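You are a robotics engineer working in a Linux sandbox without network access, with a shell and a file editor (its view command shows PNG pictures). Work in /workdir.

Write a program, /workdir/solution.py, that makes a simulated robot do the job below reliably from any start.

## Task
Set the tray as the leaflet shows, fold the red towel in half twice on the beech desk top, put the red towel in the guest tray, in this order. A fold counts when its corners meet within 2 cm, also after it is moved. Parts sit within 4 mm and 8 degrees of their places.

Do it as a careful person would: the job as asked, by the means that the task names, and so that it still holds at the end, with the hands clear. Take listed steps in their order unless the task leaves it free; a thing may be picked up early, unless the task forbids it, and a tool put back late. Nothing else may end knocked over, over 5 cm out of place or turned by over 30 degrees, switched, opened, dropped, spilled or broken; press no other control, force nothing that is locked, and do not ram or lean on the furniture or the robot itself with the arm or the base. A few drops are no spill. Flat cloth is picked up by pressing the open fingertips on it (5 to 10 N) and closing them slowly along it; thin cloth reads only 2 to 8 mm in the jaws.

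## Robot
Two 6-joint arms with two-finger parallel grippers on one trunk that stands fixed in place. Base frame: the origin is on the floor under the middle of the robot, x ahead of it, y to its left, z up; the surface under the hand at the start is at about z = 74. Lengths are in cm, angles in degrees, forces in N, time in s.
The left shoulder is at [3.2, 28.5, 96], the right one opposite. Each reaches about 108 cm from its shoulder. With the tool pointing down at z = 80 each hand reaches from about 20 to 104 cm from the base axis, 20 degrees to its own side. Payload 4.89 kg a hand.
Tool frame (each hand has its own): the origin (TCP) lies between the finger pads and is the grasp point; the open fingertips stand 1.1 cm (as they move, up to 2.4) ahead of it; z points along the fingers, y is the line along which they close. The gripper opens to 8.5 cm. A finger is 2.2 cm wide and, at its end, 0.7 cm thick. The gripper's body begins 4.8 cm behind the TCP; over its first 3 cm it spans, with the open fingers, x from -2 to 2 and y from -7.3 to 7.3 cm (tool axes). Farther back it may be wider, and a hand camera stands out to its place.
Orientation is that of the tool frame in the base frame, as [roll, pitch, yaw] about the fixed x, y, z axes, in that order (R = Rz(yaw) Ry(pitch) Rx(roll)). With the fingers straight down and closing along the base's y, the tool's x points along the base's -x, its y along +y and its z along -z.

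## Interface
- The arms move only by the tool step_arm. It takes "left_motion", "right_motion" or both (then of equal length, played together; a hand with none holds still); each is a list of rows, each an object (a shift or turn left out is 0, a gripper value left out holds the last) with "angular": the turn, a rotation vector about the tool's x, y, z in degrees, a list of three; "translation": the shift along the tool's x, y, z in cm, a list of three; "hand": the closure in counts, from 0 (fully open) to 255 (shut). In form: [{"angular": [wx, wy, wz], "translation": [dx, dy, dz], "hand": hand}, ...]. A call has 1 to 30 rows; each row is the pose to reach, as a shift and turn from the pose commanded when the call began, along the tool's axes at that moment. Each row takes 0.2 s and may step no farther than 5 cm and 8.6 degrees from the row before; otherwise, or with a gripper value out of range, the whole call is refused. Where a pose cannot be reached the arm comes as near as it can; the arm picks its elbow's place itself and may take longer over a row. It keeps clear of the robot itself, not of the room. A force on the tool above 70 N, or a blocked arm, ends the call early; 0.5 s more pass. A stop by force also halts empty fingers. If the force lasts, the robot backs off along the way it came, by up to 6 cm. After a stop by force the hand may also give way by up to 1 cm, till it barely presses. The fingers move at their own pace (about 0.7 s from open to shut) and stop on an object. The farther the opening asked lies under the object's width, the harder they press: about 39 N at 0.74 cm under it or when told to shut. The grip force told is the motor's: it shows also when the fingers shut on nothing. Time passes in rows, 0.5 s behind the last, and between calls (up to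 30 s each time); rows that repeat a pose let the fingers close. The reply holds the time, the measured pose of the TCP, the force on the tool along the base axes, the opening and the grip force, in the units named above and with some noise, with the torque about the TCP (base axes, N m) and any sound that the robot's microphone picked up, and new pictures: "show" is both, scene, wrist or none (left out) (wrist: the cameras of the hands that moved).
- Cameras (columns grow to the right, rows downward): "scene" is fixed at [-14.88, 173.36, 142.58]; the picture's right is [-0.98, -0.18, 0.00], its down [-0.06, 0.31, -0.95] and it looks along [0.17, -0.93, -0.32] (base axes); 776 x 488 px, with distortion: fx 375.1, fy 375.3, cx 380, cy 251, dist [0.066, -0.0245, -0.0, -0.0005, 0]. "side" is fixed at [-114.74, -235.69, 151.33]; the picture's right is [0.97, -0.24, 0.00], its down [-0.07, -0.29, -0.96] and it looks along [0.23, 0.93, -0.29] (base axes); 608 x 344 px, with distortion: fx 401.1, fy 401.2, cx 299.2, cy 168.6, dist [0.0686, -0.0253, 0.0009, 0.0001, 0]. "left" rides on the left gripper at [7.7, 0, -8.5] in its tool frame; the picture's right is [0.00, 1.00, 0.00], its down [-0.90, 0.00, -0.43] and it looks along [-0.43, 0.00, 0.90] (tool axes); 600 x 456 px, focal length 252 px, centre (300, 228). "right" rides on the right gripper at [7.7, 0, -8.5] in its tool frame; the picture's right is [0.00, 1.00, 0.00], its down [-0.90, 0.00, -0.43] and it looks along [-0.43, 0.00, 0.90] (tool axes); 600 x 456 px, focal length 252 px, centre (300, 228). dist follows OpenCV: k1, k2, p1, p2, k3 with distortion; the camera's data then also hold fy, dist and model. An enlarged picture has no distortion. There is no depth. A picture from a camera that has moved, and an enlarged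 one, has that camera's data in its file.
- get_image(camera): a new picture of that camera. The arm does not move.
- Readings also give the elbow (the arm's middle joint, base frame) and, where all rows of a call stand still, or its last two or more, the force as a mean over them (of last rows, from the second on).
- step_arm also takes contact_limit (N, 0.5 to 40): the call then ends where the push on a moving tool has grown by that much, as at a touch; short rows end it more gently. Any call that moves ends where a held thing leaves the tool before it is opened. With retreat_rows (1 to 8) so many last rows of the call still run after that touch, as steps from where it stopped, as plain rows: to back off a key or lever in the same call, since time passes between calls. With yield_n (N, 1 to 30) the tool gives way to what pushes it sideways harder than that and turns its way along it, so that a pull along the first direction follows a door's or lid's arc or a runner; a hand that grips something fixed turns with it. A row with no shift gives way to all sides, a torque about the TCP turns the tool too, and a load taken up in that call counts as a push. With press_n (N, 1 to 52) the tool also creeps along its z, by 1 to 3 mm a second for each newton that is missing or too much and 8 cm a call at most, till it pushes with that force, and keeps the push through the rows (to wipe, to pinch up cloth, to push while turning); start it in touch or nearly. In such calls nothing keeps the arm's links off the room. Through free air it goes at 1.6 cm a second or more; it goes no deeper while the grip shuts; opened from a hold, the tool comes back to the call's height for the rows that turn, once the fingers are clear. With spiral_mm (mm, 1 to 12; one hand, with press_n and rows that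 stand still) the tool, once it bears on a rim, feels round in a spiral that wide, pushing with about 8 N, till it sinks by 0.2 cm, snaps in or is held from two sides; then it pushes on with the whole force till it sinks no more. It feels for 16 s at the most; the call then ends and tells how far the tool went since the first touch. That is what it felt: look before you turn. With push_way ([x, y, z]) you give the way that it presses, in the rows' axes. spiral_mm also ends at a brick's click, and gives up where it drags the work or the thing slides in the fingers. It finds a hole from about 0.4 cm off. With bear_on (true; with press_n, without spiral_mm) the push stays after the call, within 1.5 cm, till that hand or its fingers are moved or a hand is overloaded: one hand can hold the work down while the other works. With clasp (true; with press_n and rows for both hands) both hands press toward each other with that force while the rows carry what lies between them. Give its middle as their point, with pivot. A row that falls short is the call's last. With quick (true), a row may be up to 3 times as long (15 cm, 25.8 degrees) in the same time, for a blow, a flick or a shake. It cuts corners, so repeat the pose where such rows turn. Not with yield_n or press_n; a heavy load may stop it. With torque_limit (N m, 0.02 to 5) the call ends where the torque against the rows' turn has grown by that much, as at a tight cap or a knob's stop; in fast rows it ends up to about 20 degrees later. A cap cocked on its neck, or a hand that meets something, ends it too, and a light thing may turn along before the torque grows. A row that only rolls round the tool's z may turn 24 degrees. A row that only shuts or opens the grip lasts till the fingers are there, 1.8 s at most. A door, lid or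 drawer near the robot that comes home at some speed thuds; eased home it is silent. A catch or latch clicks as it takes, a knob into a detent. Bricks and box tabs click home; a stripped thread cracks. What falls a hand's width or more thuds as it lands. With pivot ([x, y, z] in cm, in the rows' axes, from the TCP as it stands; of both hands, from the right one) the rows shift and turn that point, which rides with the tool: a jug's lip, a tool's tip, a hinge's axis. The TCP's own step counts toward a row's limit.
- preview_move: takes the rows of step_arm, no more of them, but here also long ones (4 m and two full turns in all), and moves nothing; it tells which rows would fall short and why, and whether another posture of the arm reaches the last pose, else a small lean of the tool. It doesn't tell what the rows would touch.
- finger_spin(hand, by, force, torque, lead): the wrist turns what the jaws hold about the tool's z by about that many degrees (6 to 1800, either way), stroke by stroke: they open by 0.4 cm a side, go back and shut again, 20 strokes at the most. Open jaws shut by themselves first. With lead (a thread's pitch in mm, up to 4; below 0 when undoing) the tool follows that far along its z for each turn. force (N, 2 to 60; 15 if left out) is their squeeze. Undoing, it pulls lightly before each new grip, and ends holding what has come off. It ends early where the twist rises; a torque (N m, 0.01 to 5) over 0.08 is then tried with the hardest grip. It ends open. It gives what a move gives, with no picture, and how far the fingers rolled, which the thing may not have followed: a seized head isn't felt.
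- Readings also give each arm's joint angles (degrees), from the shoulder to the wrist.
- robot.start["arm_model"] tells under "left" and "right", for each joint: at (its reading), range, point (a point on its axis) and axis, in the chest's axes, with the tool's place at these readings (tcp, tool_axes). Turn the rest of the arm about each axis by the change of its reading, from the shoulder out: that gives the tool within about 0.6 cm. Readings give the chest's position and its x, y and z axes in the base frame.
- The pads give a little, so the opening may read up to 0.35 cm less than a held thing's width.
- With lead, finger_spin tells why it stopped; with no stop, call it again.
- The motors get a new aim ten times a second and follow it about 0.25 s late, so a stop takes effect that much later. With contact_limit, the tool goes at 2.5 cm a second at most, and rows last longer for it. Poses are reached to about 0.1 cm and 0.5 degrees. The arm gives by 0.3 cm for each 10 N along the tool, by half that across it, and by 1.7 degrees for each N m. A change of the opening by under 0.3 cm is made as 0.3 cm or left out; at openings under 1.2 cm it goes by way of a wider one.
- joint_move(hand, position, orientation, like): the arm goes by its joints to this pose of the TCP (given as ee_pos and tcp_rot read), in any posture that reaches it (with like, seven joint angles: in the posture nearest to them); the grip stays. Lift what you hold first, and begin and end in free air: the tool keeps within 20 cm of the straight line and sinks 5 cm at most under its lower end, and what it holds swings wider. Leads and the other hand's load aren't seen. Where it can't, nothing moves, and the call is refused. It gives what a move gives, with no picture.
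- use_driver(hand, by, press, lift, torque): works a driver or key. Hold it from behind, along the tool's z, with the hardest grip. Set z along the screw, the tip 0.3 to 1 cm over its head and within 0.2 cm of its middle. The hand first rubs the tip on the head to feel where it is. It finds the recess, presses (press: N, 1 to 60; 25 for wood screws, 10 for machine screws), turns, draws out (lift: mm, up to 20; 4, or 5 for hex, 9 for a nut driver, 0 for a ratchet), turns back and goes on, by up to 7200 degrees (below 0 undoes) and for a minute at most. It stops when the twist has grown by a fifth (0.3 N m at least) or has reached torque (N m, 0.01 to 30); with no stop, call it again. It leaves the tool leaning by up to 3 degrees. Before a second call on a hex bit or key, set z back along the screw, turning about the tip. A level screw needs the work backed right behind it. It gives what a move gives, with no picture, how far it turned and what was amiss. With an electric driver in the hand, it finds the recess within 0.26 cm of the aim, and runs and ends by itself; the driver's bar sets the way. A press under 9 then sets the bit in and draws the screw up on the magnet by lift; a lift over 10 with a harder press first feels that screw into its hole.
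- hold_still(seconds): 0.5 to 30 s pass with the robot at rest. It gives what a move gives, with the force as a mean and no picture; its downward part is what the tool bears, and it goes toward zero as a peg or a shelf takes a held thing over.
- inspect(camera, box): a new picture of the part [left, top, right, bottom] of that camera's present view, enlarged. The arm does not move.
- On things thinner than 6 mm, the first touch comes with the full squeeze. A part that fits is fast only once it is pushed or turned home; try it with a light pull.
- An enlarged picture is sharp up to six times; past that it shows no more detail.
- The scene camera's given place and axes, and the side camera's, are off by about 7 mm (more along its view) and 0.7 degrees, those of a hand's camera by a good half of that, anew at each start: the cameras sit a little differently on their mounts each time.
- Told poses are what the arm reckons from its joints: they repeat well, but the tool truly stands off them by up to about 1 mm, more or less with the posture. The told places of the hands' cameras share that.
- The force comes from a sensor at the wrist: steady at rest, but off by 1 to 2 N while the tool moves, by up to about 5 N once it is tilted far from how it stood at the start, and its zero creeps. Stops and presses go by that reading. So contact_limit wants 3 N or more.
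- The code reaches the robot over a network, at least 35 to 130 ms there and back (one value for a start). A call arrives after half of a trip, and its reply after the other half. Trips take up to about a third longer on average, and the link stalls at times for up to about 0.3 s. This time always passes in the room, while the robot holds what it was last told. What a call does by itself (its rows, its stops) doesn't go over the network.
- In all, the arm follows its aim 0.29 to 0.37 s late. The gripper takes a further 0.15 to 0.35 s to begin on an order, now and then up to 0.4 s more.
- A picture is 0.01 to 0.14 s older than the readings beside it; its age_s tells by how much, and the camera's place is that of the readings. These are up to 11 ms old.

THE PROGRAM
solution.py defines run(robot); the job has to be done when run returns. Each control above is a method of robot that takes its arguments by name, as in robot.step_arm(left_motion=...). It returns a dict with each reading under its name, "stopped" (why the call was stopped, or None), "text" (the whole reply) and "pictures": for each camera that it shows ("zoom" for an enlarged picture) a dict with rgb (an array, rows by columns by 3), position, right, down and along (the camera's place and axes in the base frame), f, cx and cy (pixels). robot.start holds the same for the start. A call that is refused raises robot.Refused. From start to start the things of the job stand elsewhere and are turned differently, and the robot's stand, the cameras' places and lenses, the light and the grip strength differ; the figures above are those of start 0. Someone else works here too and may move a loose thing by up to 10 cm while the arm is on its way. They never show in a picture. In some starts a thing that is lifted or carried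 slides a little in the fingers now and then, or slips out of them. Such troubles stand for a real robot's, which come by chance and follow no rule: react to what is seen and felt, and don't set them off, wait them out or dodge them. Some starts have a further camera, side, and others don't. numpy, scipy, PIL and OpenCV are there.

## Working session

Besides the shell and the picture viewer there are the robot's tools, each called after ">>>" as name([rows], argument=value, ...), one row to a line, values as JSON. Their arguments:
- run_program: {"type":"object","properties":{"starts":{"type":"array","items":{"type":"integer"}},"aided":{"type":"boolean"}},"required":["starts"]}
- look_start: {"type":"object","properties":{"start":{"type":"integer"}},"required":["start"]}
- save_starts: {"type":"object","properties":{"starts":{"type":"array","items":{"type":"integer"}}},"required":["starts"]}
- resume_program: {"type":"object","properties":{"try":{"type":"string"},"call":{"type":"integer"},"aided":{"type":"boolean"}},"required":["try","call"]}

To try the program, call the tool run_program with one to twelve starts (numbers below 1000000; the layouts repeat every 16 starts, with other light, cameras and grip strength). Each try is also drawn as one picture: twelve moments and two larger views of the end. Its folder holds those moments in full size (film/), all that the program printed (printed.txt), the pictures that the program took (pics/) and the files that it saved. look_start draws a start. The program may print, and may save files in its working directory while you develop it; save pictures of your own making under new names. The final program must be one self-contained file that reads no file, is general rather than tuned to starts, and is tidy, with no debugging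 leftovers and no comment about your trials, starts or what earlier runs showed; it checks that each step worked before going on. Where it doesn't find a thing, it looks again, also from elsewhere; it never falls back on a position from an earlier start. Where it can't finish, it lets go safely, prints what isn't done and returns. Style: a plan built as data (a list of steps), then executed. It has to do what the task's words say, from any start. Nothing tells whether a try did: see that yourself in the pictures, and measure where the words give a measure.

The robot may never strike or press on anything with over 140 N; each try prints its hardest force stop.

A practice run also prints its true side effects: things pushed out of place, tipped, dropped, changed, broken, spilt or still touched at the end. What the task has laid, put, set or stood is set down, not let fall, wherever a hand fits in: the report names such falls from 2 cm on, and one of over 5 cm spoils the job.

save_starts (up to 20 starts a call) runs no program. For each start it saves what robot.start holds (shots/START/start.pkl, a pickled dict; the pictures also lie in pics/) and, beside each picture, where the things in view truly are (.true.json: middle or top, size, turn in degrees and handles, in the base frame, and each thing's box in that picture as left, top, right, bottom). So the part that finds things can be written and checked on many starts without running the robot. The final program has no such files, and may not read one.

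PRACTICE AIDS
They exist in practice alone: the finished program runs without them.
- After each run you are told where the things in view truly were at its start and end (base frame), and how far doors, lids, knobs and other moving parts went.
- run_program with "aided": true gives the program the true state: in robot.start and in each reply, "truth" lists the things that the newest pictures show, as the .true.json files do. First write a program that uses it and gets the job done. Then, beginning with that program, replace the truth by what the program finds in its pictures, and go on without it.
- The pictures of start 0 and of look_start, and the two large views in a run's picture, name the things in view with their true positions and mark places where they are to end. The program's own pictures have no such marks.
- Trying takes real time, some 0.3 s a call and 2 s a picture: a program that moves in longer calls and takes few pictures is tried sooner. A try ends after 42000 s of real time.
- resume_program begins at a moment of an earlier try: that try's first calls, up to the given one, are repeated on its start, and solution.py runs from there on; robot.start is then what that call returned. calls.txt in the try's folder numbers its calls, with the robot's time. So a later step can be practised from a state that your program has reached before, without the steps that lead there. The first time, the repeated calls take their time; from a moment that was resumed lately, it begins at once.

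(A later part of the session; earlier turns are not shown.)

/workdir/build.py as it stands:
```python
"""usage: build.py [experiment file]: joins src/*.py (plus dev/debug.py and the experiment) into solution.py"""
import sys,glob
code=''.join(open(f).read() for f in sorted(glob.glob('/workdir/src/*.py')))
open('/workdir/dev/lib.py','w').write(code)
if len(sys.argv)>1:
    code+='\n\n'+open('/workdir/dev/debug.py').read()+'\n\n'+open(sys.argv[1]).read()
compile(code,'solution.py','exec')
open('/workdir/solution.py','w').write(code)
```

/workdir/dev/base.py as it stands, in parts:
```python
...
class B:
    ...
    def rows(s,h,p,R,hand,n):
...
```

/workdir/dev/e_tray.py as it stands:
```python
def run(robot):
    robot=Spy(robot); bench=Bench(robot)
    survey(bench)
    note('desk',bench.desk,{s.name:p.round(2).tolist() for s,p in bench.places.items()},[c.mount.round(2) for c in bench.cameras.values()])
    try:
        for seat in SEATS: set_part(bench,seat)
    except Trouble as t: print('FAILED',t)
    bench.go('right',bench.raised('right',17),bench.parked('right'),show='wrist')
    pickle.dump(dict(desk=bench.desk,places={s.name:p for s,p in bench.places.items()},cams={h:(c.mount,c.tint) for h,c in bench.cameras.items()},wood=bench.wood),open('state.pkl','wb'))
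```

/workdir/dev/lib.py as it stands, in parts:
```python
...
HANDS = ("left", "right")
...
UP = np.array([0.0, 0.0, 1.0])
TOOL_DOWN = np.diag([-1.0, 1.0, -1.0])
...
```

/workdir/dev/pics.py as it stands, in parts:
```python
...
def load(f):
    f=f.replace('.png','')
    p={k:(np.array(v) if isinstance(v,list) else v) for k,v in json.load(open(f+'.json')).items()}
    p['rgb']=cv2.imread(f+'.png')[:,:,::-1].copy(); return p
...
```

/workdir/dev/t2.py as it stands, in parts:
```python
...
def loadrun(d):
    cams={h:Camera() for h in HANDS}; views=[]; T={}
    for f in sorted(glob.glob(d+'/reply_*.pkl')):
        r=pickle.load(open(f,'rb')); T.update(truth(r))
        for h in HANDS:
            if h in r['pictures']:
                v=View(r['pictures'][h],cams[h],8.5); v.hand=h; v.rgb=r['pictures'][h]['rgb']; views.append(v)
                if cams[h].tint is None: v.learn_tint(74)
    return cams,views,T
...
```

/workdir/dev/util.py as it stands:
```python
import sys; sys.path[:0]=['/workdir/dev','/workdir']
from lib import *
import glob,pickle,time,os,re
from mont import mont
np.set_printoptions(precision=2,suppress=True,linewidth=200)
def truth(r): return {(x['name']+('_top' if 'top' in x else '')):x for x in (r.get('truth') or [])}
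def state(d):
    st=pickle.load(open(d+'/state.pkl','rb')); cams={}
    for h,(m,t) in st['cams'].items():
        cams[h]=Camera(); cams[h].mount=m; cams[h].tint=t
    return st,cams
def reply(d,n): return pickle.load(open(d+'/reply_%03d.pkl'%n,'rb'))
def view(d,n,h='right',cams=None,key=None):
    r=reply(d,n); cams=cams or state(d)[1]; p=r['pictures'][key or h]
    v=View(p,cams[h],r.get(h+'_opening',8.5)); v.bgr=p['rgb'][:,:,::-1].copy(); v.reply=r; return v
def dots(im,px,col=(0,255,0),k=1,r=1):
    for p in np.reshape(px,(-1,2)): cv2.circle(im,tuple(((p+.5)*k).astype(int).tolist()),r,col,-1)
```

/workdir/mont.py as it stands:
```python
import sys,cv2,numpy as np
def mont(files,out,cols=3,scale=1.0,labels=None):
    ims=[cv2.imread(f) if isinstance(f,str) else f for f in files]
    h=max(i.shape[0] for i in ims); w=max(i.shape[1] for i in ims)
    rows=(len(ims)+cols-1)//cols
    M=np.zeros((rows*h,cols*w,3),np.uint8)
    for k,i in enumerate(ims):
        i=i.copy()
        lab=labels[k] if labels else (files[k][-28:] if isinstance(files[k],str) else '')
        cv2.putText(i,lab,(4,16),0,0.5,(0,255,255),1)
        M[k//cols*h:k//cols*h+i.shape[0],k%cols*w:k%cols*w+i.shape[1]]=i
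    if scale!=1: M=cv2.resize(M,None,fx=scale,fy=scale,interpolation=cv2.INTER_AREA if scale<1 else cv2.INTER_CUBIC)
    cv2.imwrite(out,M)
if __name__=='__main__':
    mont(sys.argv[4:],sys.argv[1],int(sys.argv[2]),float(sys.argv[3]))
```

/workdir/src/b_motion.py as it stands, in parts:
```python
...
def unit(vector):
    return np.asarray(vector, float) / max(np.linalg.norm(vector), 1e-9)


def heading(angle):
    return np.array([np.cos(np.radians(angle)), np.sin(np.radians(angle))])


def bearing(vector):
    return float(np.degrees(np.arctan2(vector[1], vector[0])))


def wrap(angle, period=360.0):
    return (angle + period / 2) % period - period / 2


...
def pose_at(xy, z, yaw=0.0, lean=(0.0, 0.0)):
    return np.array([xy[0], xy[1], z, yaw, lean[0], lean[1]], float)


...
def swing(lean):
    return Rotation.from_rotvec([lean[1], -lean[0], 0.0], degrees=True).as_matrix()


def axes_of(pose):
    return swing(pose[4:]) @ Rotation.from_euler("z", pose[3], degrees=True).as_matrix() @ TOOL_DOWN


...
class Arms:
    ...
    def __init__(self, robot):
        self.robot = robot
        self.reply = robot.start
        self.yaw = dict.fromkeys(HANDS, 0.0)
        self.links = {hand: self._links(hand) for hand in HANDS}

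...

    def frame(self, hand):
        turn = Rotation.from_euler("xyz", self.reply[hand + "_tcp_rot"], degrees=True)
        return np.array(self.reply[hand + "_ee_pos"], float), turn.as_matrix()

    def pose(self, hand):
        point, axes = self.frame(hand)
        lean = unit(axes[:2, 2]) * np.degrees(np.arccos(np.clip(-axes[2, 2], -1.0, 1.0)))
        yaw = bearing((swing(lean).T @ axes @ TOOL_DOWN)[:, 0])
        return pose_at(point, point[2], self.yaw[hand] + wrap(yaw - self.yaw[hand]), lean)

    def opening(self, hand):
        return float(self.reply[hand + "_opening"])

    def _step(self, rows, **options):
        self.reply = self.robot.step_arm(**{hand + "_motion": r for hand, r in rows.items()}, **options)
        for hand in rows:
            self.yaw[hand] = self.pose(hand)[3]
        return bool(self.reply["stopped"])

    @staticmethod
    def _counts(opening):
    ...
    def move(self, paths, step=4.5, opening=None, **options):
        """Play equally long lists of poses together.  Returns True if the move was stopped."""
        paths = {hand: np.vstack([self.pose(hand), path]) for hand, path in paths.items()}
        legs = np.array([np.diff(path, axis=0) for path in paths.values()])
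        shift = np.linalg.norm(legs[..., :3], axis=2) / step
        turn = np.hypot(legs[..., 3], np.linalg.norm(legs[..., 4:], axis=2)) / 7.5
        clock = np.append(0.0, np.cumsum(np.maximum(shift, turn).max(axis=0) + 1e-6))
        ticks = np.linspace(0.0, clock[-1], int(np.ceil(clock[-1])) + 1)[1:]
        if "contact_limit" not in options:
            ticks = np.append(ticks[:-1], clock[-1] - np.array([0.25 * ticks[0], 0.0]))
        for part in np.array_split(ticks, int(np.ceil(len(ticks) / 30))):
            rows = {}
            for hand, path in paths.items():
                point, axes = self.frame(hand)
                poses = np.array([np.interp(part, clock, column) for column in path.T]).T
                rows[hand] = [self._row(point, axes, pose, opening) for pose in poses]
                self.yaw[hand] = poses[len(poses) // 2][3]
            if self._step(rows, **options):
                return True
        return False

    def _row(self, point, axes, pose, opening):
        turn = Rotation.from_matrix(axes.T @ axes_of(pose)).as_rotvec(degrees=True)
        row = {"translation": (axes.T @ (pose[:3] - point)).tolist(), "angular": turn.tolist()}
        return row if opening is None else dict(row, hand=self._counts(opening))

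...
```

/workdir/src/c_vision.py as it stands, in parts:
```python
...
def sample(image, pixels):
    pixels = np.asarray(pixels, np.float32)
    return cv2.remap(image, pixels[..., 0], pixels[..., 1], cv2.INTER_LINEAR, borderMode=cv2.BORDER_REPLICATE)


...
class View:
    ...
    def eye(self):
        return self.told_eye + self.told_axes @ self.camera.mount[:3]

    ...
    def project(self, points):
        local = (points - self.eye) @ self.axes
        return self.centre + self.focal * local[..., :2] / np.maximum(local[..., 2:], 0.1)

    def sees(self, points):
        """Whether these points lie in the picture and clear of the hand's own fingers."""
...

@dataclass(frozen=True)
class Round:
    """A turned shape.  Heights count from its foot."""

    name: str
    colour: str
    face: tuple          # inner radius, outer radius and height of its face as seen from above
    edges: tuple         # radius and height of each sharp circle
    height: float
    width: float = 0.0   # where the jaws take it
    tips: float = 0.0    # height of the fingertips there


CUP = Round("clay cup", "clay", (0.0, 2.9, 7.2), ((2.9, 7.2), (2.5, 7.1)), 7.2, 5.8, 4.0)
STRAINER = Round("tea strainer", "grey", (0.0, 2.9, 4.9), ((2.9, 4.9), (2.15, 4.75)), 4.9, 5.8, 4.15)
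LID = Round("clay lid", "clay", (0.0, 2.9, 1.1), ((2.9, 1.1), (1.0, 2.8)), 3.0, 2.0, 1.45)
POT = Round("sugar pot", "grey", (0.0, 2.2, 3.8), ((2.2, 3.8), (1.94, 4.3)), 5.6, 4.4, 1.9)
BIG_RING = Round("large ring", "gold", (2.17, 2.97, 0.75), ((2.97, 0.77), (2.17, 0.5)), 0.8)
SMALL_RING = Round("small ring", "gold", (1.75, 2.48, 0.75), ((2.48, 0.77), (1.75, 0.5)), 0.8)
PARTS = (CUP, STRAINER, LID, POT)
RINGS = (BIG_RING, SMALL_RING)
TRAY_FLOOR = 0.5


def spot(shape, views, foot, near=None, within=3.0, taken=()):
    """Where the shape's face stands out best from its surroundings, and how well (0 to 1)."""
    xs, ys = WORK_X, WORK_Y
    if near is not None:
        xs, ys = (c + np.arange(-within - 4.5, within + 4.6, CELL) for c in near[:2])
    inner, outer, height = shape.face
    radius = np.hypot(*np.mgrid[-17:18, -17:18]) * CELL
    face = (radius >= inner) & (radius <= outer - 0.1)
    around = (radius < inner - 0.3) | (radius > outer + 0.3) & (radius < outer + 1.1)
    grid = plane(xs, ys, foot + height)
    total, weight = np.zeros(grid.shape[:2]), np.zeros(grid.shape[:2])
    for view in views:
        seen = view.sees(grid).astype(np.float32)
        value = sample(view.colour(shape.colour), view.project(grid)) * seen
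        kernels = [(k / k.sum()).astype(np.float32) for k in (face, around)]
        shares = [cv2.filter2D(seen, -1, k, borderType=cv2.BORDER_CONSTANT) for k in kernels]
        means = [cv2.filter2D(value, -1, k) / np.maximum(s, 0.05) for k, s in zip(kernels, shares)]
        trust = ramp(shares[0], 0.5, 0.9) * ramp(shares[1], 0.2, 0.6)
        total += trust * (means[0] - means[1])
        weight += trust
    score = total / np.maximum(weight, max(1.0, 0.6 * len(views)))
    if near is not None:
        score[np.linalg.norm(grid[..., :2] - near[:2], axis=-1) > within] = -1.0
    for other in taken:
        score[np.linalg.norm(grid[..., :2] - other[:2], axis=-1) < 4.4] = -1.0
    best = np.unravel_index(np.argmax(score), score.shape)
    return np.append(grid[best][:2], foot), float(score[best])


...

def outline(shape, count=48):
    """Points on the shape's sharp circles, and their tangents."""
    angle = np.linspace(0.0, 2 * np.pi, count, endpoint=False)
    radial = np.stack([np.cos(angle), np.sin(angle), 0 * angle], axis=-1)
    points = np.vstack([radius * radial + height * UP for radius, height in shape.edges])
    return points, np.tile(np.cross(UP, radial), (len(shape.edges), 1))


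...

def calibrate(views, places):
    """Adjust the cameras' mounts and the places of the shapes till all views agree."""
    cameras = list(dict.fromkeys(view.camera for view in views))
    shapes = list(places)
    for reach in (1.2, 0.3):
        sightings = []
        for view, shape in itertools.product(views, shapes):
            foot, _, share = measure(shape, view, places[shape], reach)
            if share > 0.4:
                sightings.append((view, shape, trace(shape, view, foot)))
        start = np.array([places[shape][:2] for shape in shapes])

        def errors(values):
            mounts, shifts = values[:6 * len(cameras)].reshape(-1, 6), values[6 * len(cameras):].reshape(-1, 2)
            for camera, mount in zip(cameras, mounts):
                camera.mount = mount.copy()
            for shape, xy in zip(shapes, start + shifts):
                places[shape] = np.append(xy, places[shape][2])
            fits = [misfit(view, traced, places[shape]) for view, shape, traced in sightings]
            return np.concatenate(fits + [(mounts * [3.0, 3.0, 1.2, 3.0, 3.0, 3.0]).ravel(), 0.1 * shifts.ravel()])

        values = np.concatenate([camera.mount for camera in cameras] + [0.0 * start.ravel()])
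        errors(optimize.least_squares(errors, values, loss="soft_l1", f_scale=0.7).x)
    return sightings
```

View /workdir/view/a.png

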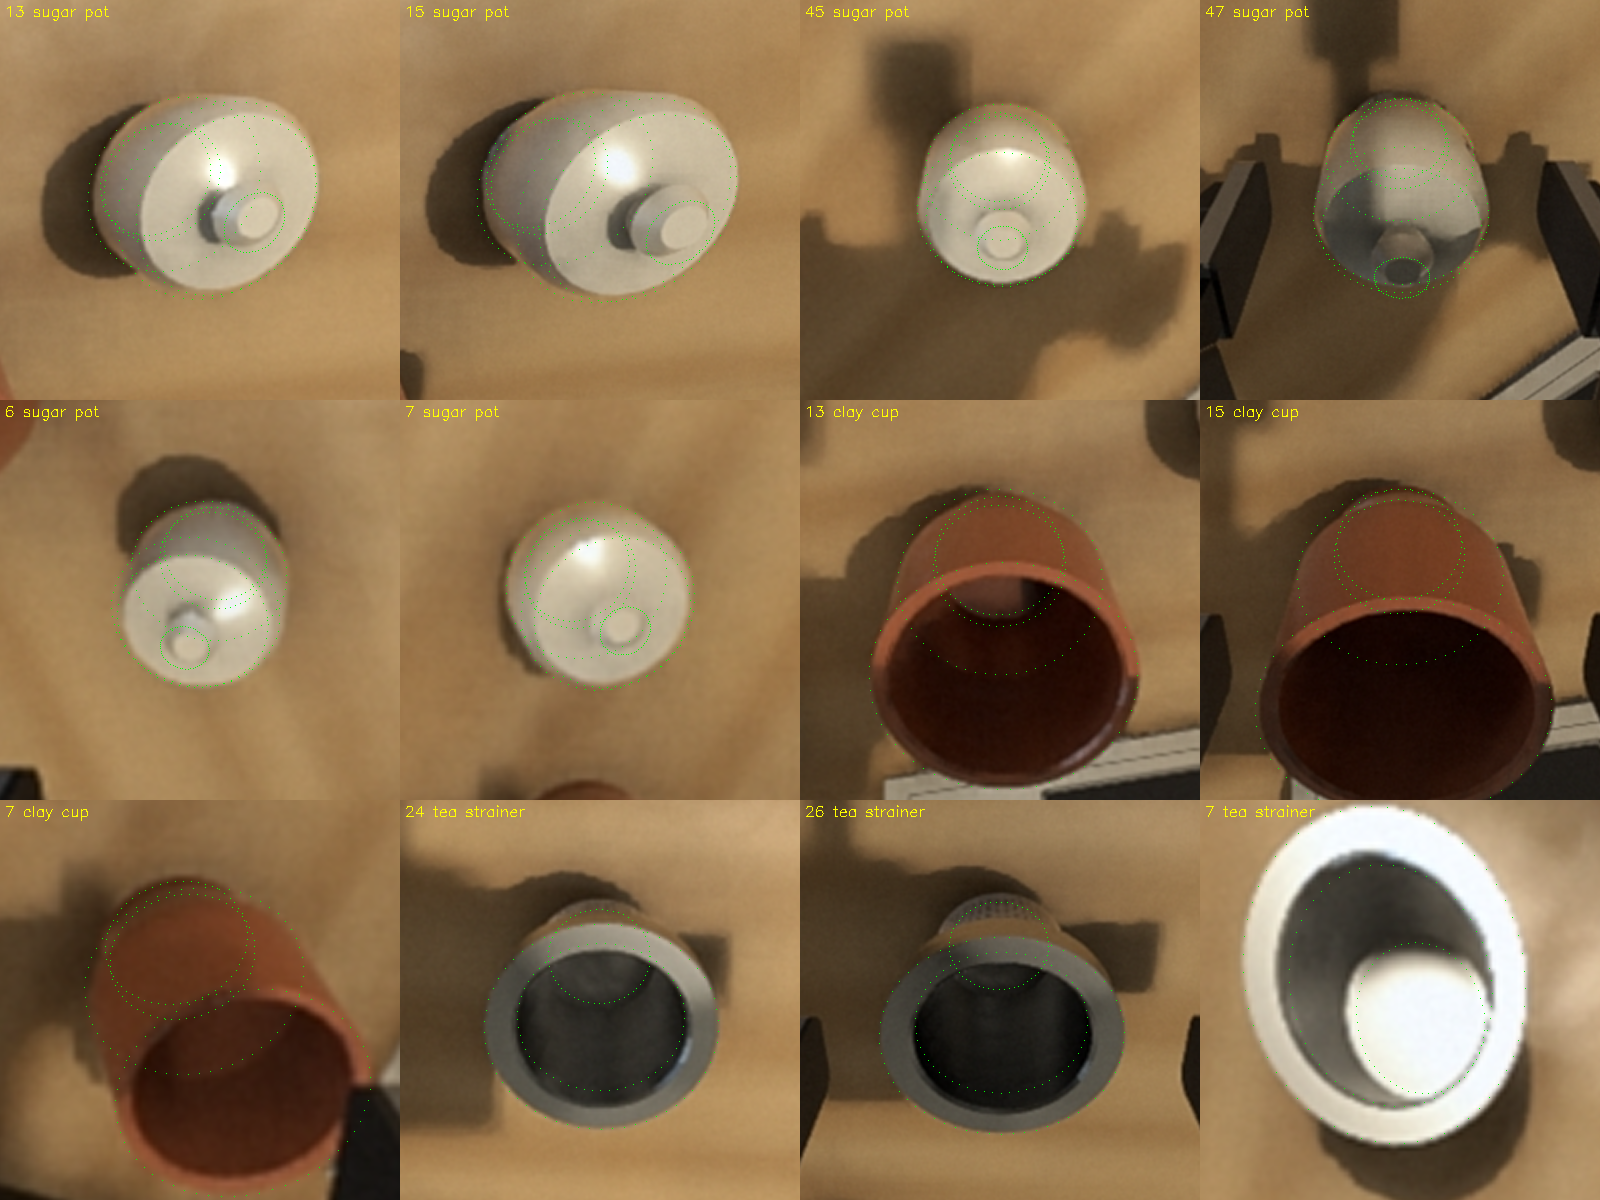

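```bash
cd /workdir && python - <<'E'
import re
s=open('src/c_vision.py').read()
a=s.index('@dataclass(frozen=True)\nclass Round'); b=s.index('def spot(shape')
s=s[:a]+'''@dataclass(frozen=True)
class Round:
    """A turned shape.  Heights count from its foot."""

    name: str
    colour: str
    face: tuple          # inner radius, outer radius and height of its face as seen from above
    edges: tuple         # radius and height of each sharp circle
    height: float
    profile: tuple = ()  # radius and height of the circles that make its silhouette
    width: float = 0.0   # where the jaws take it
    tips: float = 0.0    # height of the fingertips there


CUP = Round("clay cup", "clay", (0.0, 2.9, 7.2), ((2.88, 7.2), (2.5, 7.15)), 7.2,
            ((2.0, 0.0), (2.88, 2.0), (2.88, 7.2)), 5.8, 4.0)
STRAINER = Round("tea strainer", "grey", (0.0, 2.9, 4.9), ((2.9, 4.9), (2.15, 4.85)), 4.9,
                 ((1.8, 0.0), (2.9, 4.9)), 5.8, 4.15)
LID = Round("clay lid", "clay", (0.0, 2.9, 1.1), ((2.9, 1.1), (1.0, 2.8)), 3.0, ((2.9, 0.7), (2.9, 1.1)), 2.0, 1.45)
POT = Round("sugar pot", "grey", (0.0, 2.2, 3.8), ((1.94, 4.3),), 5.6,
            ((1.55, 0.0), (2.15, 1.3), (2.2, 2.8), (1.94, 4.3), (0.42, 5.6)), 4.4, 1.9)
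BIG_RING = Round("large ring", "gold", (2.17, 2.97, 0.75), ((2.97, 0.77), (2.17, 0.5)), 0.8)
SMALL_RING = Round("small ring", "gold", (1.75, 2.48, 0.75), ((2.48, 0.77), (1.75, 0.5)), 0.8)
PARTS = (CUP, STRAINER, LID, POT)
RINGS = (BIG_RING, SMALL_RING)
TRAY_FLOOR = 0.5
LEVEL = np.eye(5)[:2]


'''+s[b:]
a=s.index('def outline(shape'); b=s.index('def calibrate(')
s=s[:a]+'''def posed(points, state):
    """Points of a shape in the base frame.  Its state is its foot and its tilt, five numbers."""
    return state[:3] + points @ swing(state[3:]).T


def circles(radii_and_heights, count):
    angle = np.linspace(0.0, 2 * np.pi, count, endpoint=False)
    radial = np.stack([np.cos(angle), np.sin(angle), 0 * angle], axis=-1)
    return np.vstack([radius * radial + height * UP for radius, height in radii_and_heights])


def outline(shape, view, state):
    """Points of the shape that show as edges, with their pixels and the edges' normals there."""
    points = circles(shape.edges, 48)
    if shape.profile:
        skin = circles(shape.profile, 180)
        outermost = np.argmax(view.project(posed(skin, state)) @ circles([(1.0, 0.0)], 64)[:, :2].T, axis=0)
        points = np.vstack([points, skin[outermost]])
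    pixels = view.project(posed(points, state))
    along = view.project(posed(points + 0.02 * np.cross(UP, points), state)) - pixels
    normals = np.stack([along[:, 1], -along[:, 0]], axis=-1)
    return points, pixels, normals / np.linalg.norm(normals, axis=1, keepdims=True)


def snap(shape, view, state, changes):
    """Among these changes of the state, the one that lays the outline best on the picture's edges."""
    points, _, normals = outline(shape, view, state)
    placed = posed(points, state)
    seen = view.sees(placed)
    if seen.sum() < 8:
        return changes[0] * 0.0
    placed, normals = placed[seen], normals[seen]
    turns = np.radians(changes[:, [4, 3, 3]] * [1.0, -1.0, 0.0])
    pixels = view.project(placed + changes[:, None, :3] + np.cross(turns[:, None], placed - state[:3]))
    contrast = np.linalg.norm(sample(view.tone, pixels + normals) - sample(view.tone, pixels - normals), axis=-1)
    cost = 0.02 * np.linalg.norm(changes[:, :3], axis=1) + 0.002 * np.linalg.norm(changes[:, 3:], axis=1)
    return changes[np.argmax(np.sqrt(np.minimum(contrast, 0.6)).mean(axis=1) - cost)]


def trace(shape, view, state):
    """The picture's edges next to the outline (points on the shape, pixels, normals), and its size."""
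    points, pixels, normals = outline(shape, view, state)
    reach = np.clip(0.16 * view.focal / np.linalg.norm(state[:3] + shape.height * UP - view.eye), 1.8, 4.0)
    steps = np.linspace(-reach, reach, 17)
    line = pixels[:, None] + steps[None, :, None] * normals[:, None]
    half = 0.7 * normals[:, None]
    contrast = np.linalg.norm(sample(view.tone, line + half) - sample(view.tone, line - half), axis=-1)
    peak = contrast.argmax(axis=1)
    keep = view.sees(posed(points, state)) & (peak > 0) & (peak < len(steps) - 1) & (contrast.max(axis=1) > 0.04)
    return (points[keep], line[np.arange(len(peak)), peak][keep], normals[keep]), len(points)


def misfit(view, traced, state):
    points, pixels, normals = traced
    return np.sum((view.project(posed(points, state)) - pixels) * normals, axis=1)


def upright(foot):
    return np.append(foot, [0.0, 0.0])


def measure(shape, view, state, reach=0.8, free=LEVEL):
    """Fit the shape to one picture, changing its state along the free ways only.

    Returns the state and the share of the outline that agrees with the picture.
    """
    ticks = np.linspace(-reach, reach, 2 * int(round(reach / (0.05 * len(free)))) + 1)
    start = state
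    state = state + snap(shape, view, state, np.array(list(itertools.product(ticks, repeat=len(free)))) @ free)
    for _ in range(3):
        traced, count = trace(shape, view, state)
        if len(traced[0]) < 12:
            return start, 0.0

        def errors(values):
            changed = state + values @ free
            return np.append(misfit(view, traced, changed), 0.2 * (changed - start)[3:])

        state = state + optimize.least_squares(errors, np.zeros(len(free)), loss="cauchy", f_scale=0.5).x @ free
    return state, np.sum(np.abs(misfit(view, traced, state)) < 0.9) / count


'''+s[b:]
s=s.replace('''            foot, _, share = measure(shape, view, places[shape], reach)
            if share > 0.4:
                sightings.append((view, shape, trace(shape, view, foot)))''','''            state, share = measure(shape, view, upright(places[shape]), reach)
            if share > 0.4:
                sightings.append((view, shape, trace(shape, view, state)[0]))''')
s=s.replace('misfit(view, traced, places[shape]) for','misfit(view, traced, upright(places[shape])) for').replace('    return sightings\n','')
open('src/c_vision.py','w').write(s)

s=open('src/b_motion.py').read()
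a=s.index('    def frame(self'); b=s.index('    def opening(self')
s=s[:a]+'''    def measured(self, hand):
        axes = Rotation.from_euler("xyz", self.reply[hand + "_tcp_rot"], degrees=True).as_matrix()
        lean = unit(axes[:2, 2]) * np.degrees(np.arccos(np.clip(-axes[2, 2], -1.0, 1.0)))
        yaw, near = bearing((swing(lean).T @ axes @ TOOL_DOWN)[:, 0]), self.aim[hand][3]
        point = self.reply[hand + "_ee_pos"]
        return pose_at(point, point[2], near + wrap(yaw - near), lean)

    def pose(self, hand):
        """The pose that the hand was last told to hold."""
        return self.aim[hand].copy()

    def force(self, hand):
        return np.array(self.reply[hand + "_force"], float)

'''+s[b:]
s=s.replace('''        self.yaw = dict.fromkeys(HANDS, 0.0)
''','''        self.aim = dict.fromkeys(HANDS, np.zeros(6))
        self.aim = {hand: self.measured(hand) for hand in HANDS}
''')
s=s.replace('''        for hand in rows:
            self.yaw[hand] = self.pose(hand)[3]
''','''        for hand in rows:
            error = self.measured(hand) - self.aim[hand]
            astray = self.reply["stopped"] or "press_n" in options or np.linalg.norm(error[:3]) > 0.8
            self.aim[hand] = self.aim[hand] + (1.0 if astray else 0.25) * error
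''')
s=s.replace('''                point, axes = self.frame(hand)
                poses = np.array([np.interp(part, clock, column) for column in path.T]).T
                rows[hand] = [self._row(point, axes, pose, opening) for pose in poses]
                self.yaw[hand] = poses[len(poses) // 2][3]
''','''                poses = np.array([np.interp(part, clock, column) for column in path.T]).T
                rows[hand] = [self._row(self.aim[hand], pose, opening) for pose in poses]
                self.aim[hand] = poses[-1]
''')
s=s.replace('''    def _row(self, point, axes, pose, opening):
        turn''','''    def _row(self, start, pose, opening):
        axes = axes_of(start)
        turn''').replace('(pose[:3] - point))','(pose - start)[:3])')
open('src/b_motion.py','w').write(s)
E
python build.py dev/e_tray.py
cat > dev/t6.py <<'E'
from util import *
import re
def swings(pose,part):
    h=heading(pose[3]); up=part.tips+1.0
    return np.array([[*h,0,0,0],[0,0,1,0,0],[*(h*up*np.radians(15)),0,*(15*h)]])
for s in (0,2,5,6,14,15):
    d=f'/workdir/runs/006_start{s}'; L=open(d+'/log.txt').read().split('\n'); n=None; done=set()
    for l in L:
        m=re.match(r'#(\d+)',l)
        if m: n=int(m.group(1))
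        m=re.match(r'   held (\w+ \w+) \[(.*?)\] was \[(.*?)\]',l)
        if m:
            part=[p for p in PARTS if p.name==m.group(1)][0]
            if part not in done: grip=np.array(m.group(3).split(),float); done.add(part); cnt=0
            cnt+=1
            if cnt>2: continue
            v=view(d,n); r=v.reply
            ax=Rotation.from_euler('xyz',r['right_tcp_rot'],degrees=True).as_matrix(); pt=np.array(r['right_ee_pos'])
            yaw=bearing(-ax[:,0]); t=time.time()
            st0=upright(pt+ax@grip); st,sh=measure(part,v,st0,1.0,swings([0,0,0,yaw],part))
            h=heading(yaw); e=st-st0
            print(s,n,part.name,'dx %.2f dz %.2f tilt %.1f share %.2f  %.2fs'%(e[:2]@h,e[2],e[3:]@h,sh,time.time()-t))
E
python dev/t6.py
```

```text
0 22 clay cup dx -0.05 dz 0.04 tilt 0.2 share 0.54  0.19s
0 23 clay cup dx -0.05 dz 0.04 tilt 0.2 share 0.51  0.18s
0 32 tea strainer dx -0.20 dz 0.18 tilt -0.5 share 0.55  0.14s
0 33 tea strainer dx -0.24 dz 0.28 tilt -1.1 share 0.56  0.11s
0 42 clay lid dx 0.02 dz -0.02 tilt 0.3 share 0.28  0.08s
0 43 clay lid dx -0.00 dz 0.03 tilt -0.4 share 0.26  0.17s
0 51 sugar pot dx -0.15 dz 0.04 tilt -2.5 share 0.29  0.16s
0 52 sugar pot dx 0.47 dz 1.00 tilt 2.4 share 0.38  0.11s
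2 17 clay cup dx -0.05 dz 0.08 tilt 0.3 share 0.21  0.14s
2 18 clay cup dx 0.36 dz -0.21 tilt 1.5 share 0.41  0.22s
2 28 tea strainer dx -0.09 dz 0.07 tilt -0.5 share 0.65  0.21s
2 29 tea strainer dx -0.14 dz 0.10 tilt -0.6 share 0.53  0.15s
2 38 clay lid dx 0.09 dz -0.09 tilt 0.2 share 0.27  0.08s
2 39 clay lid dx 0.04 dz -0.08 tilt 0.3 share 0.32  0.08s
2 49 sugar pot dx -0.14 dz 0.02 tilt -1.1 share 0.48  0.11s
2 50 sugar pot dx 0.07 dz -0.09 tilt 0.1 share 0.34  0.13s
5 22 clay cup dx 0.51 dz -0.31 tilt 2.1 share 0.40  0.14s
5 23 clay cup dx 0.14 dz -0.15 tilt -1.7 share 0.31  0.16s
5 31 tea strainer dx -0.07 dz 0.04 tilt -0.4 share 0.56  0.23s
5 32 tea strainer dx -0.14 dz 0.09 tilt -1.2 share 0.59  0.13s
5 42 clay lid dx 0.09 dz -0.14 tilt 1.3 share 0.33  0.07s
5 43 clay lid dx 0.16 dz -0.19 tilt 1.2 share 0.31  0.08s
5 58 sugar pot dx -0.18 dz -0.02 tilt -2.3 share 0.55  0.08s
5 59 sugar pot dx -0.17 dz 0.28 tilt -19.3 share 0.46  0.09s
6 17 clay cup dx -0.25 dz 0.13 tilt -0.9 share 0.36  0.14s
6 18 clay cup dx -0.21 dz 0.09 tilt -0.2 share 0.36  0.11s
14 17 clay cup dx 0.57 dz -0.27 tilt 2.9 share 0.43  0.12s
14 18 clay cup dx -0.68 dz 0.38 tilt -2.2 share 0.37  0.12s
14 27 tea strainer dx -0.21 dz 0.26 tilt -0.5 share 0.56  0.13s
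14 28 tea strainer dx -0.23 dz 0.23 tilt -0.9 share 0.56  0.13s
14 37 clay lid dx -0.01 dz 0.01 tilt 0.5 share 0.41  0.12s
14 38 clay lid dx 0.10 dz -0.09 tilt 1.0 share 0.25  0.14s
14 46 sugar pot dx -0.27 dz 0.22 tilt -1.4 share 0.38  0.10s
14 47 sugar pot dx -0.32 dz 0.23 tilt -2.4 share 0.46  0.10s
15 22 clay cup dx -0.22 dz 0.13 tilt -0.2 share 0.33  0.14s
15 23 clay cup dx -0.17 dz 0.10 tilt -0.5 share 0.42  0.13s
15 31 tea strainer dx -0.13 dz 0.07 tilt 0.1 share 0.52  0.11s
15 32 tea strainer dx -0.21 dz 0.14 tilt -0.5 share 0.57  0.12s
15 41 clay lid dx 0.14 dz -0.06 tilt 0.6 share 0.28  0.08s
15 42 clay lid dx 0.05 dz -0.05 tilt -0.5 share 0.30  0.12s
15 62 sugar pot dx -0.18 dz -0.09 tilt -3.7 share 0.69  0.11s
15 63 sugar pot dx -0.25 dz -0.10 tilt -3.3 share 0.62  0.12s
```

```bash
cd /workdir && cat > dev/t7.py <<'E'
from util import *
import re
def swings(pose,part):
    h=heading(pose[3]); up=part.tips+1.0
    return np.array([[*h,0,0,0],[0,0,1,0,0],[*(h*up*np.radians(15)),0,*(15*h)]])
ims=[];lab=[]
for s in (2,14,5):
    d=f'/workdir/runs/006_start{s}'; L=open(d+'/log.txt').read().split('\n'); n=None; done=set()
    for l in L:
        m=re.match(r'#(\d+)',l)
        if m: n=int(m.group(1))
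        m=re.match(r'   held (\w+ \w+) \[(.*?)\] was \[(.*?)\]',l)
        if m:
            part=[p for p in PARTS if p.name==m.group(1)][0]
            if part in done: continue
            grip=np.array(m.group(3).split(),float); done.add(part)
            v=view(d,n); r=v.reply
            ax=Rotation.from_euler('xyz',r['right_tcp_rot'],degrees=True).as_matrix(); pt=np.array(r['right_ee_pos'])
            st0=upright(pt+ax@grip)
            pts,px,nn=outline(part,v,st0); tr,c=trace(part,v,st0); seen=v.sees(posed(pts,st0))
            c0=px.mean(0); k=2.4; M=np.array([[k,0,200-k*c0[0]],[0,k,200-k*c0[1]]]); im=cv2.warpAffine(v.bgr,M,(400,400),flags=cv2.INTER_CUBIC)
            for q,z in zip(px@M[:,:2].T+M[:,2],seen): cv2.circle(im,tuple(q.round().astype(int).tolist()),1,(0,255,0) if z else (255,0,0),-1)
            for q in tr[1]@M[:,:2].T+M[:,2]: cv2.circle(im,tuple(q.round().astype(int).tolist()),1,(0,255,255),-1)
            ims.append(im); lab.append(f'{s} {n} age {r["pictures"]["right"].get("age_s")}')
mont(ims,'/workdir/view/a.png',4,1.0,lab)
E
python dev/t7.py
```

```text
(no output)
```

View /workdir/view/a.png

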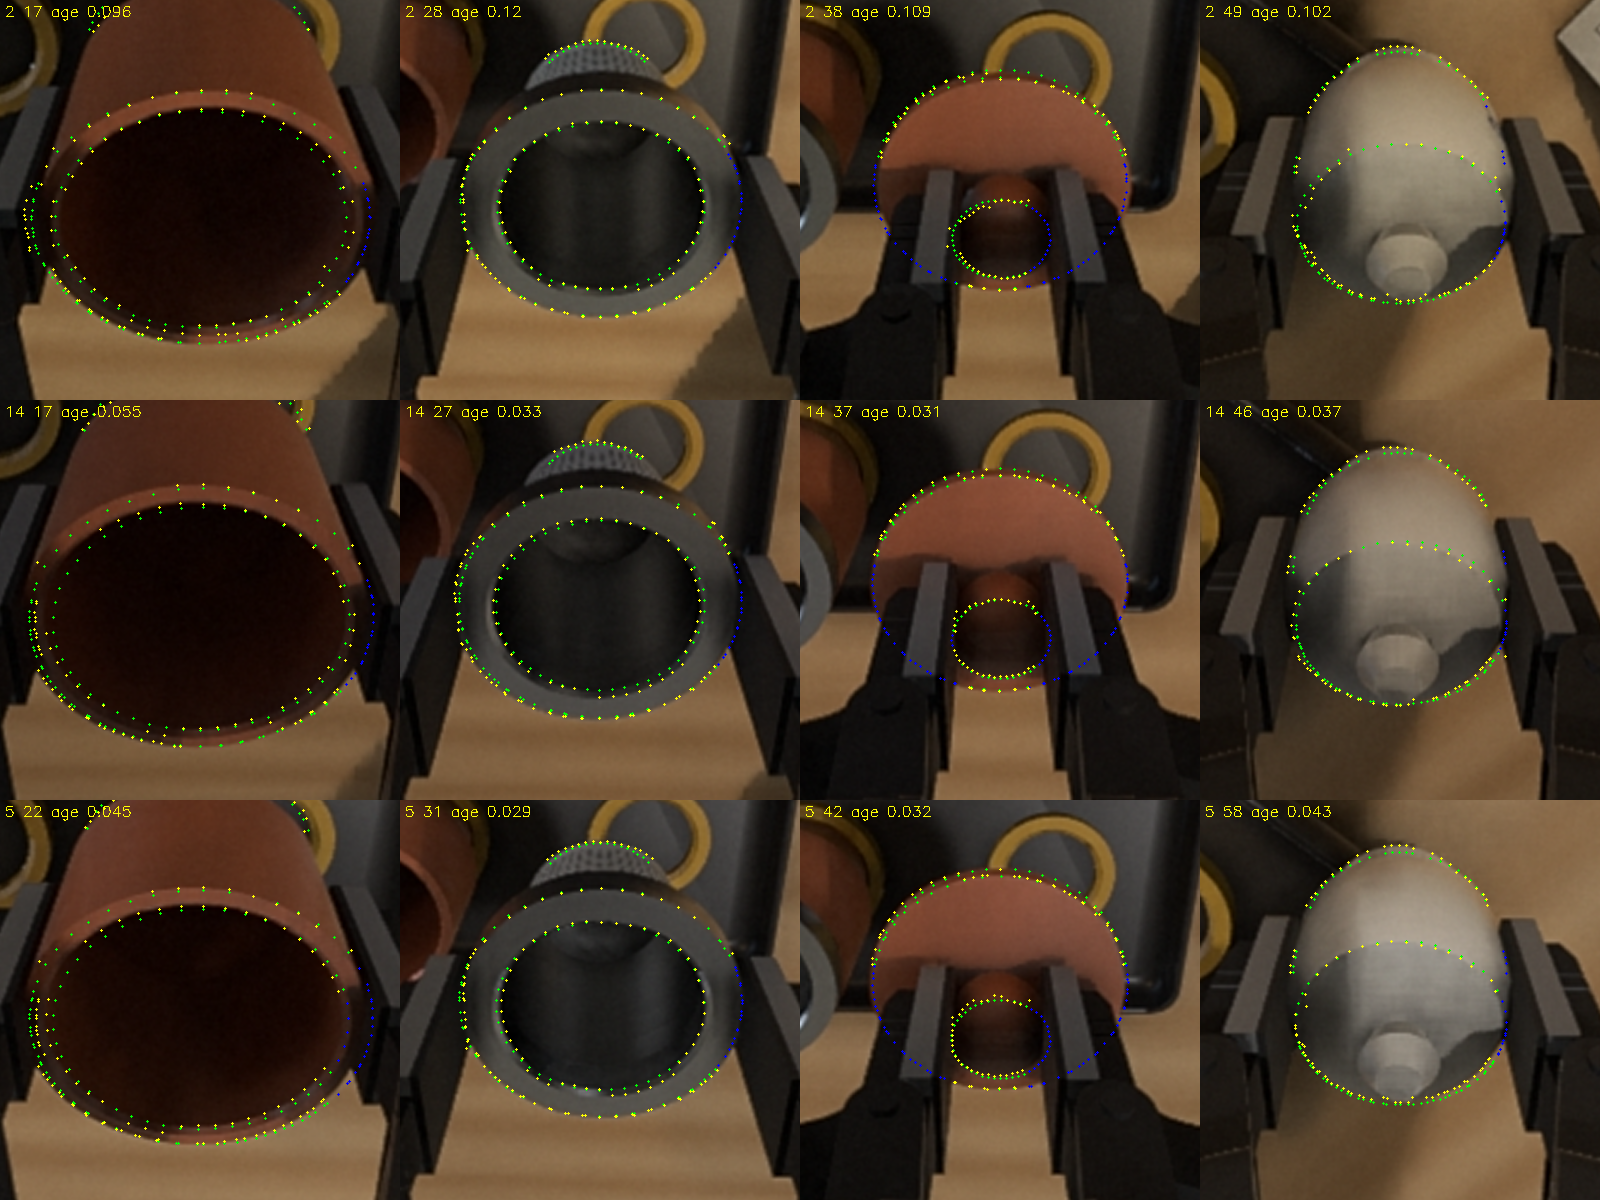

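```bash
cd /workdir && cat > dev/t8.py <<'E'
from util import *
import json,dataclasses
def tr(s):
    return {x['name']:x for x in json.load(open(f'/workdir/shots/{s}/pics/000_left.true.json'))['things']}
for part in PARTS:
    data=[]
    for s in (0,2,5,6,14,15):
        d=f'/workdir/runs/006_start{s}'; st,cams=state(d); T=tr(s)
        if part.name not in T: continue
        c=np.array(T[part.name]['centre']); c[2]=74
        for f in sorted(glob.glob(d+'/reply_*.pkl'))[1:]:
            n=int(f[-7:-4]); r=reply(d,n)
            if 'right' not in r['pictures'] or r['right_opening']<4.9 or (r['right_opening']<7 and part is not LID): continue
            v=view(d,n,cams=cams)
            if np.linalg.norm(v.eye-c)>33 or not v.sees(c+[0,0,3]): continue
            stt,sh=measure(part,v,upright(c),0.3)
            if sh>0.35: data.append((v,stt,sh))
    print(part.name,len(data),np.mean([x[2] for x in data]))
    circ=sorted(set(part.edges+part.profile))
    trs=[trace(part,v,s)[0] for v,s,_ in data]
    def err(x):
        out=[]
        for i,((v,s,_),t) in enumerate(zip(data,trs)):
            p=t[0].copy(); r=np.hypot(p[:,0],p[:,1])
            idx=np.argmin(np.abs(r[:,None]-np.array(circ)[:,0])+np.abs(p[:,2:3]-np.array(circ)[:,1]),1)
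            dd=x[:2*len(circ)].reshape(-1,2)[idx]; p[:,:2]*=(1+dd[:,0]/r)[:,None]; p[:,2]+=dd[:,1]
            sh=x[2*len(circ):].reshape(-1,2)[i]
            out.append(misfit(v,(p,t[1],t[2]),s+[*sh,0,0,0]))
        return np.concatenate(out+[x[:2*len(circ)]*8,x[2*len(circ):]*10])
    x=optimize.least_squares(err,np.zeros(2*len(circ)+2*len(data)),loss='soft_l1',f_scale=0.5,max_nfev=15).x
    print([(c,(np.array(c)+dd).round(2).tolist()) for c,dd in zip(circ,x[:2*len(circ)].reshape(-1,2))])
E
python dev/t8.py
```

```text
clay cup 14 0.6495535714285714
[((2.0, 0.0), [2.01, -0.04]), ((2.5, 7.15), [2.5, 7.14]), ((2.88, 2.0), [2.79, 1.95]), ((2.88, 7.2), [2.89, 7.2])]
tea strainer 23 0.7744565217391306
[((1.8, 0.0), [2.01, 0.04]), ((2.15, 4.85), [2.19, 4.63]), ((2.9, 4.9), [2.94, 4.74])]
clay lid 27 0.7567129629629629
[((1.0, 2.8), [1.0, 2.84]), ((2.9, 0.7), [2.87, 0.83]), ((2.9, 1.1), [2.89, 1.13])]
sugar pot 38 0.7109962406015038
[((0.42, 5.6), [0.39, 5.57]), ((1.55, 0.0), [1.63, -0.09]), ((1.94, 4.3), [1.93, 4.24]), ((2.15, 1.3), [2.18, 1.35]), ((2.2, 2.8), [2.23, 3.0])]
```

```bash
cd /workdir && grep -n -B3 -A3 "base small" runs/006_start15/log.txt | cut -c1-220 | head -30; python - <<'E'
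import sys; sys.path.insert(0,'/workdir/dev')
from util import *
d='/workdir/runs/006_start15'
import re
L=open(d+'/log.txt').read().split('\n'); ns=[]
for i,l in enumerate(L):
    if 'base ' in l: ns.append(int(re.match(r'#(\d+)',L[i-1]).group(1)))
mont([view(d,n).bgr for n in ns],'/workdir/view/a.png',3,0.7,[str(n) for n in ns])
E
```

```text
69-#51 414s step_arm t=127.8 | r2 [85.88, -14.47, 77.99] [-179.8, 14.6, 130.0] F[-0.2, -0.3, 0.4] o7.40 
70-#52 420s step_arm t=129.6 | r2 [85.89, -14.47, 78.0] [-179.8, 14.6, 130.0] F[-0.2, -0.5, 0.6] o4.40 
71-#53 430s step_arm t=131.7 | r8 [97.8, -17.99, 81.2] [179.7, 15.1, 130.0] F[-0.7, -0.3, -0.2] o4.40 show=wrist TEXT right hand out of reach, approached as far as the arm can: row 6 (row 6: joint 3 at its end (1 is at t
72:   base small ring [ 97.05 -25.45  74.48] was [ 97.05 -25.45  74.48] share 0.00
73-#54 435s step_arm t=133.0 | r1 [97.78, -17.98, 81.3] [179.7, 15.1, 130.0] F[-1.1, -0.5, 0.2] o8.51 
74-#55 439s step_arm t=134.5 | r4 [94.89, -18.72, 90.94] [179.7, 15.1, 130.0] F[-0.3, -0.8, -0.3] o8.51 
75-#56 448s step_arm t=136.8 | r8 [77.99, -23.0, 109.95] [180.0, 0.1, -179.7] F[-0.5, -0.8, -1.3] o8.51 show=wrist
--
79-#60 482s step_arm t=146.1 | r2 [97.91, -16.95, 77.98] [-179.8, 14.7, 170.1] F[0.3, -0.1, 0.9] o7.44 contact_limit=6.0 show=wrist
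80-#61 494s step_arm t=148.8 | r2 [97.87, -16.94, 77.98] [-180.0, 15.0, 170.0] F[0.1, 0.1, -0.2] o4.33 
81-#62 503s step_arm t=150.5 | r8 [99.35, -17.97, 81.21] [180.0, 14.1, 150.4] F[-0.4, -0.4, -0.4] o4.33 show=wrist TEXT right hand out of reach, approached as far as the arm can: row 5 (row 5: joint 3 at its end (1 is at
82:   base small ring [ 97.08 -25.45  74.48] was [ 97.05 -25.45  74.48] share 0.74
83-   held sugar pot [0.48 0.05 4.11] was [0.38 0.04 4.04] tilt [-2.5  1.4] share 0.45
84-#63 513s step_arm t=152.3 | r5 [96.7, -25.05, 80.13] [179.8, 15.0, 129.9] F[-0.9, 0.1, 0.1] o4.33 show=wrist
85-   held sugar pot [ 1.87 -0.3   5.33] was [0.48 0.05 4.11] tilt [-1.1 -4.2] share 0.35
```

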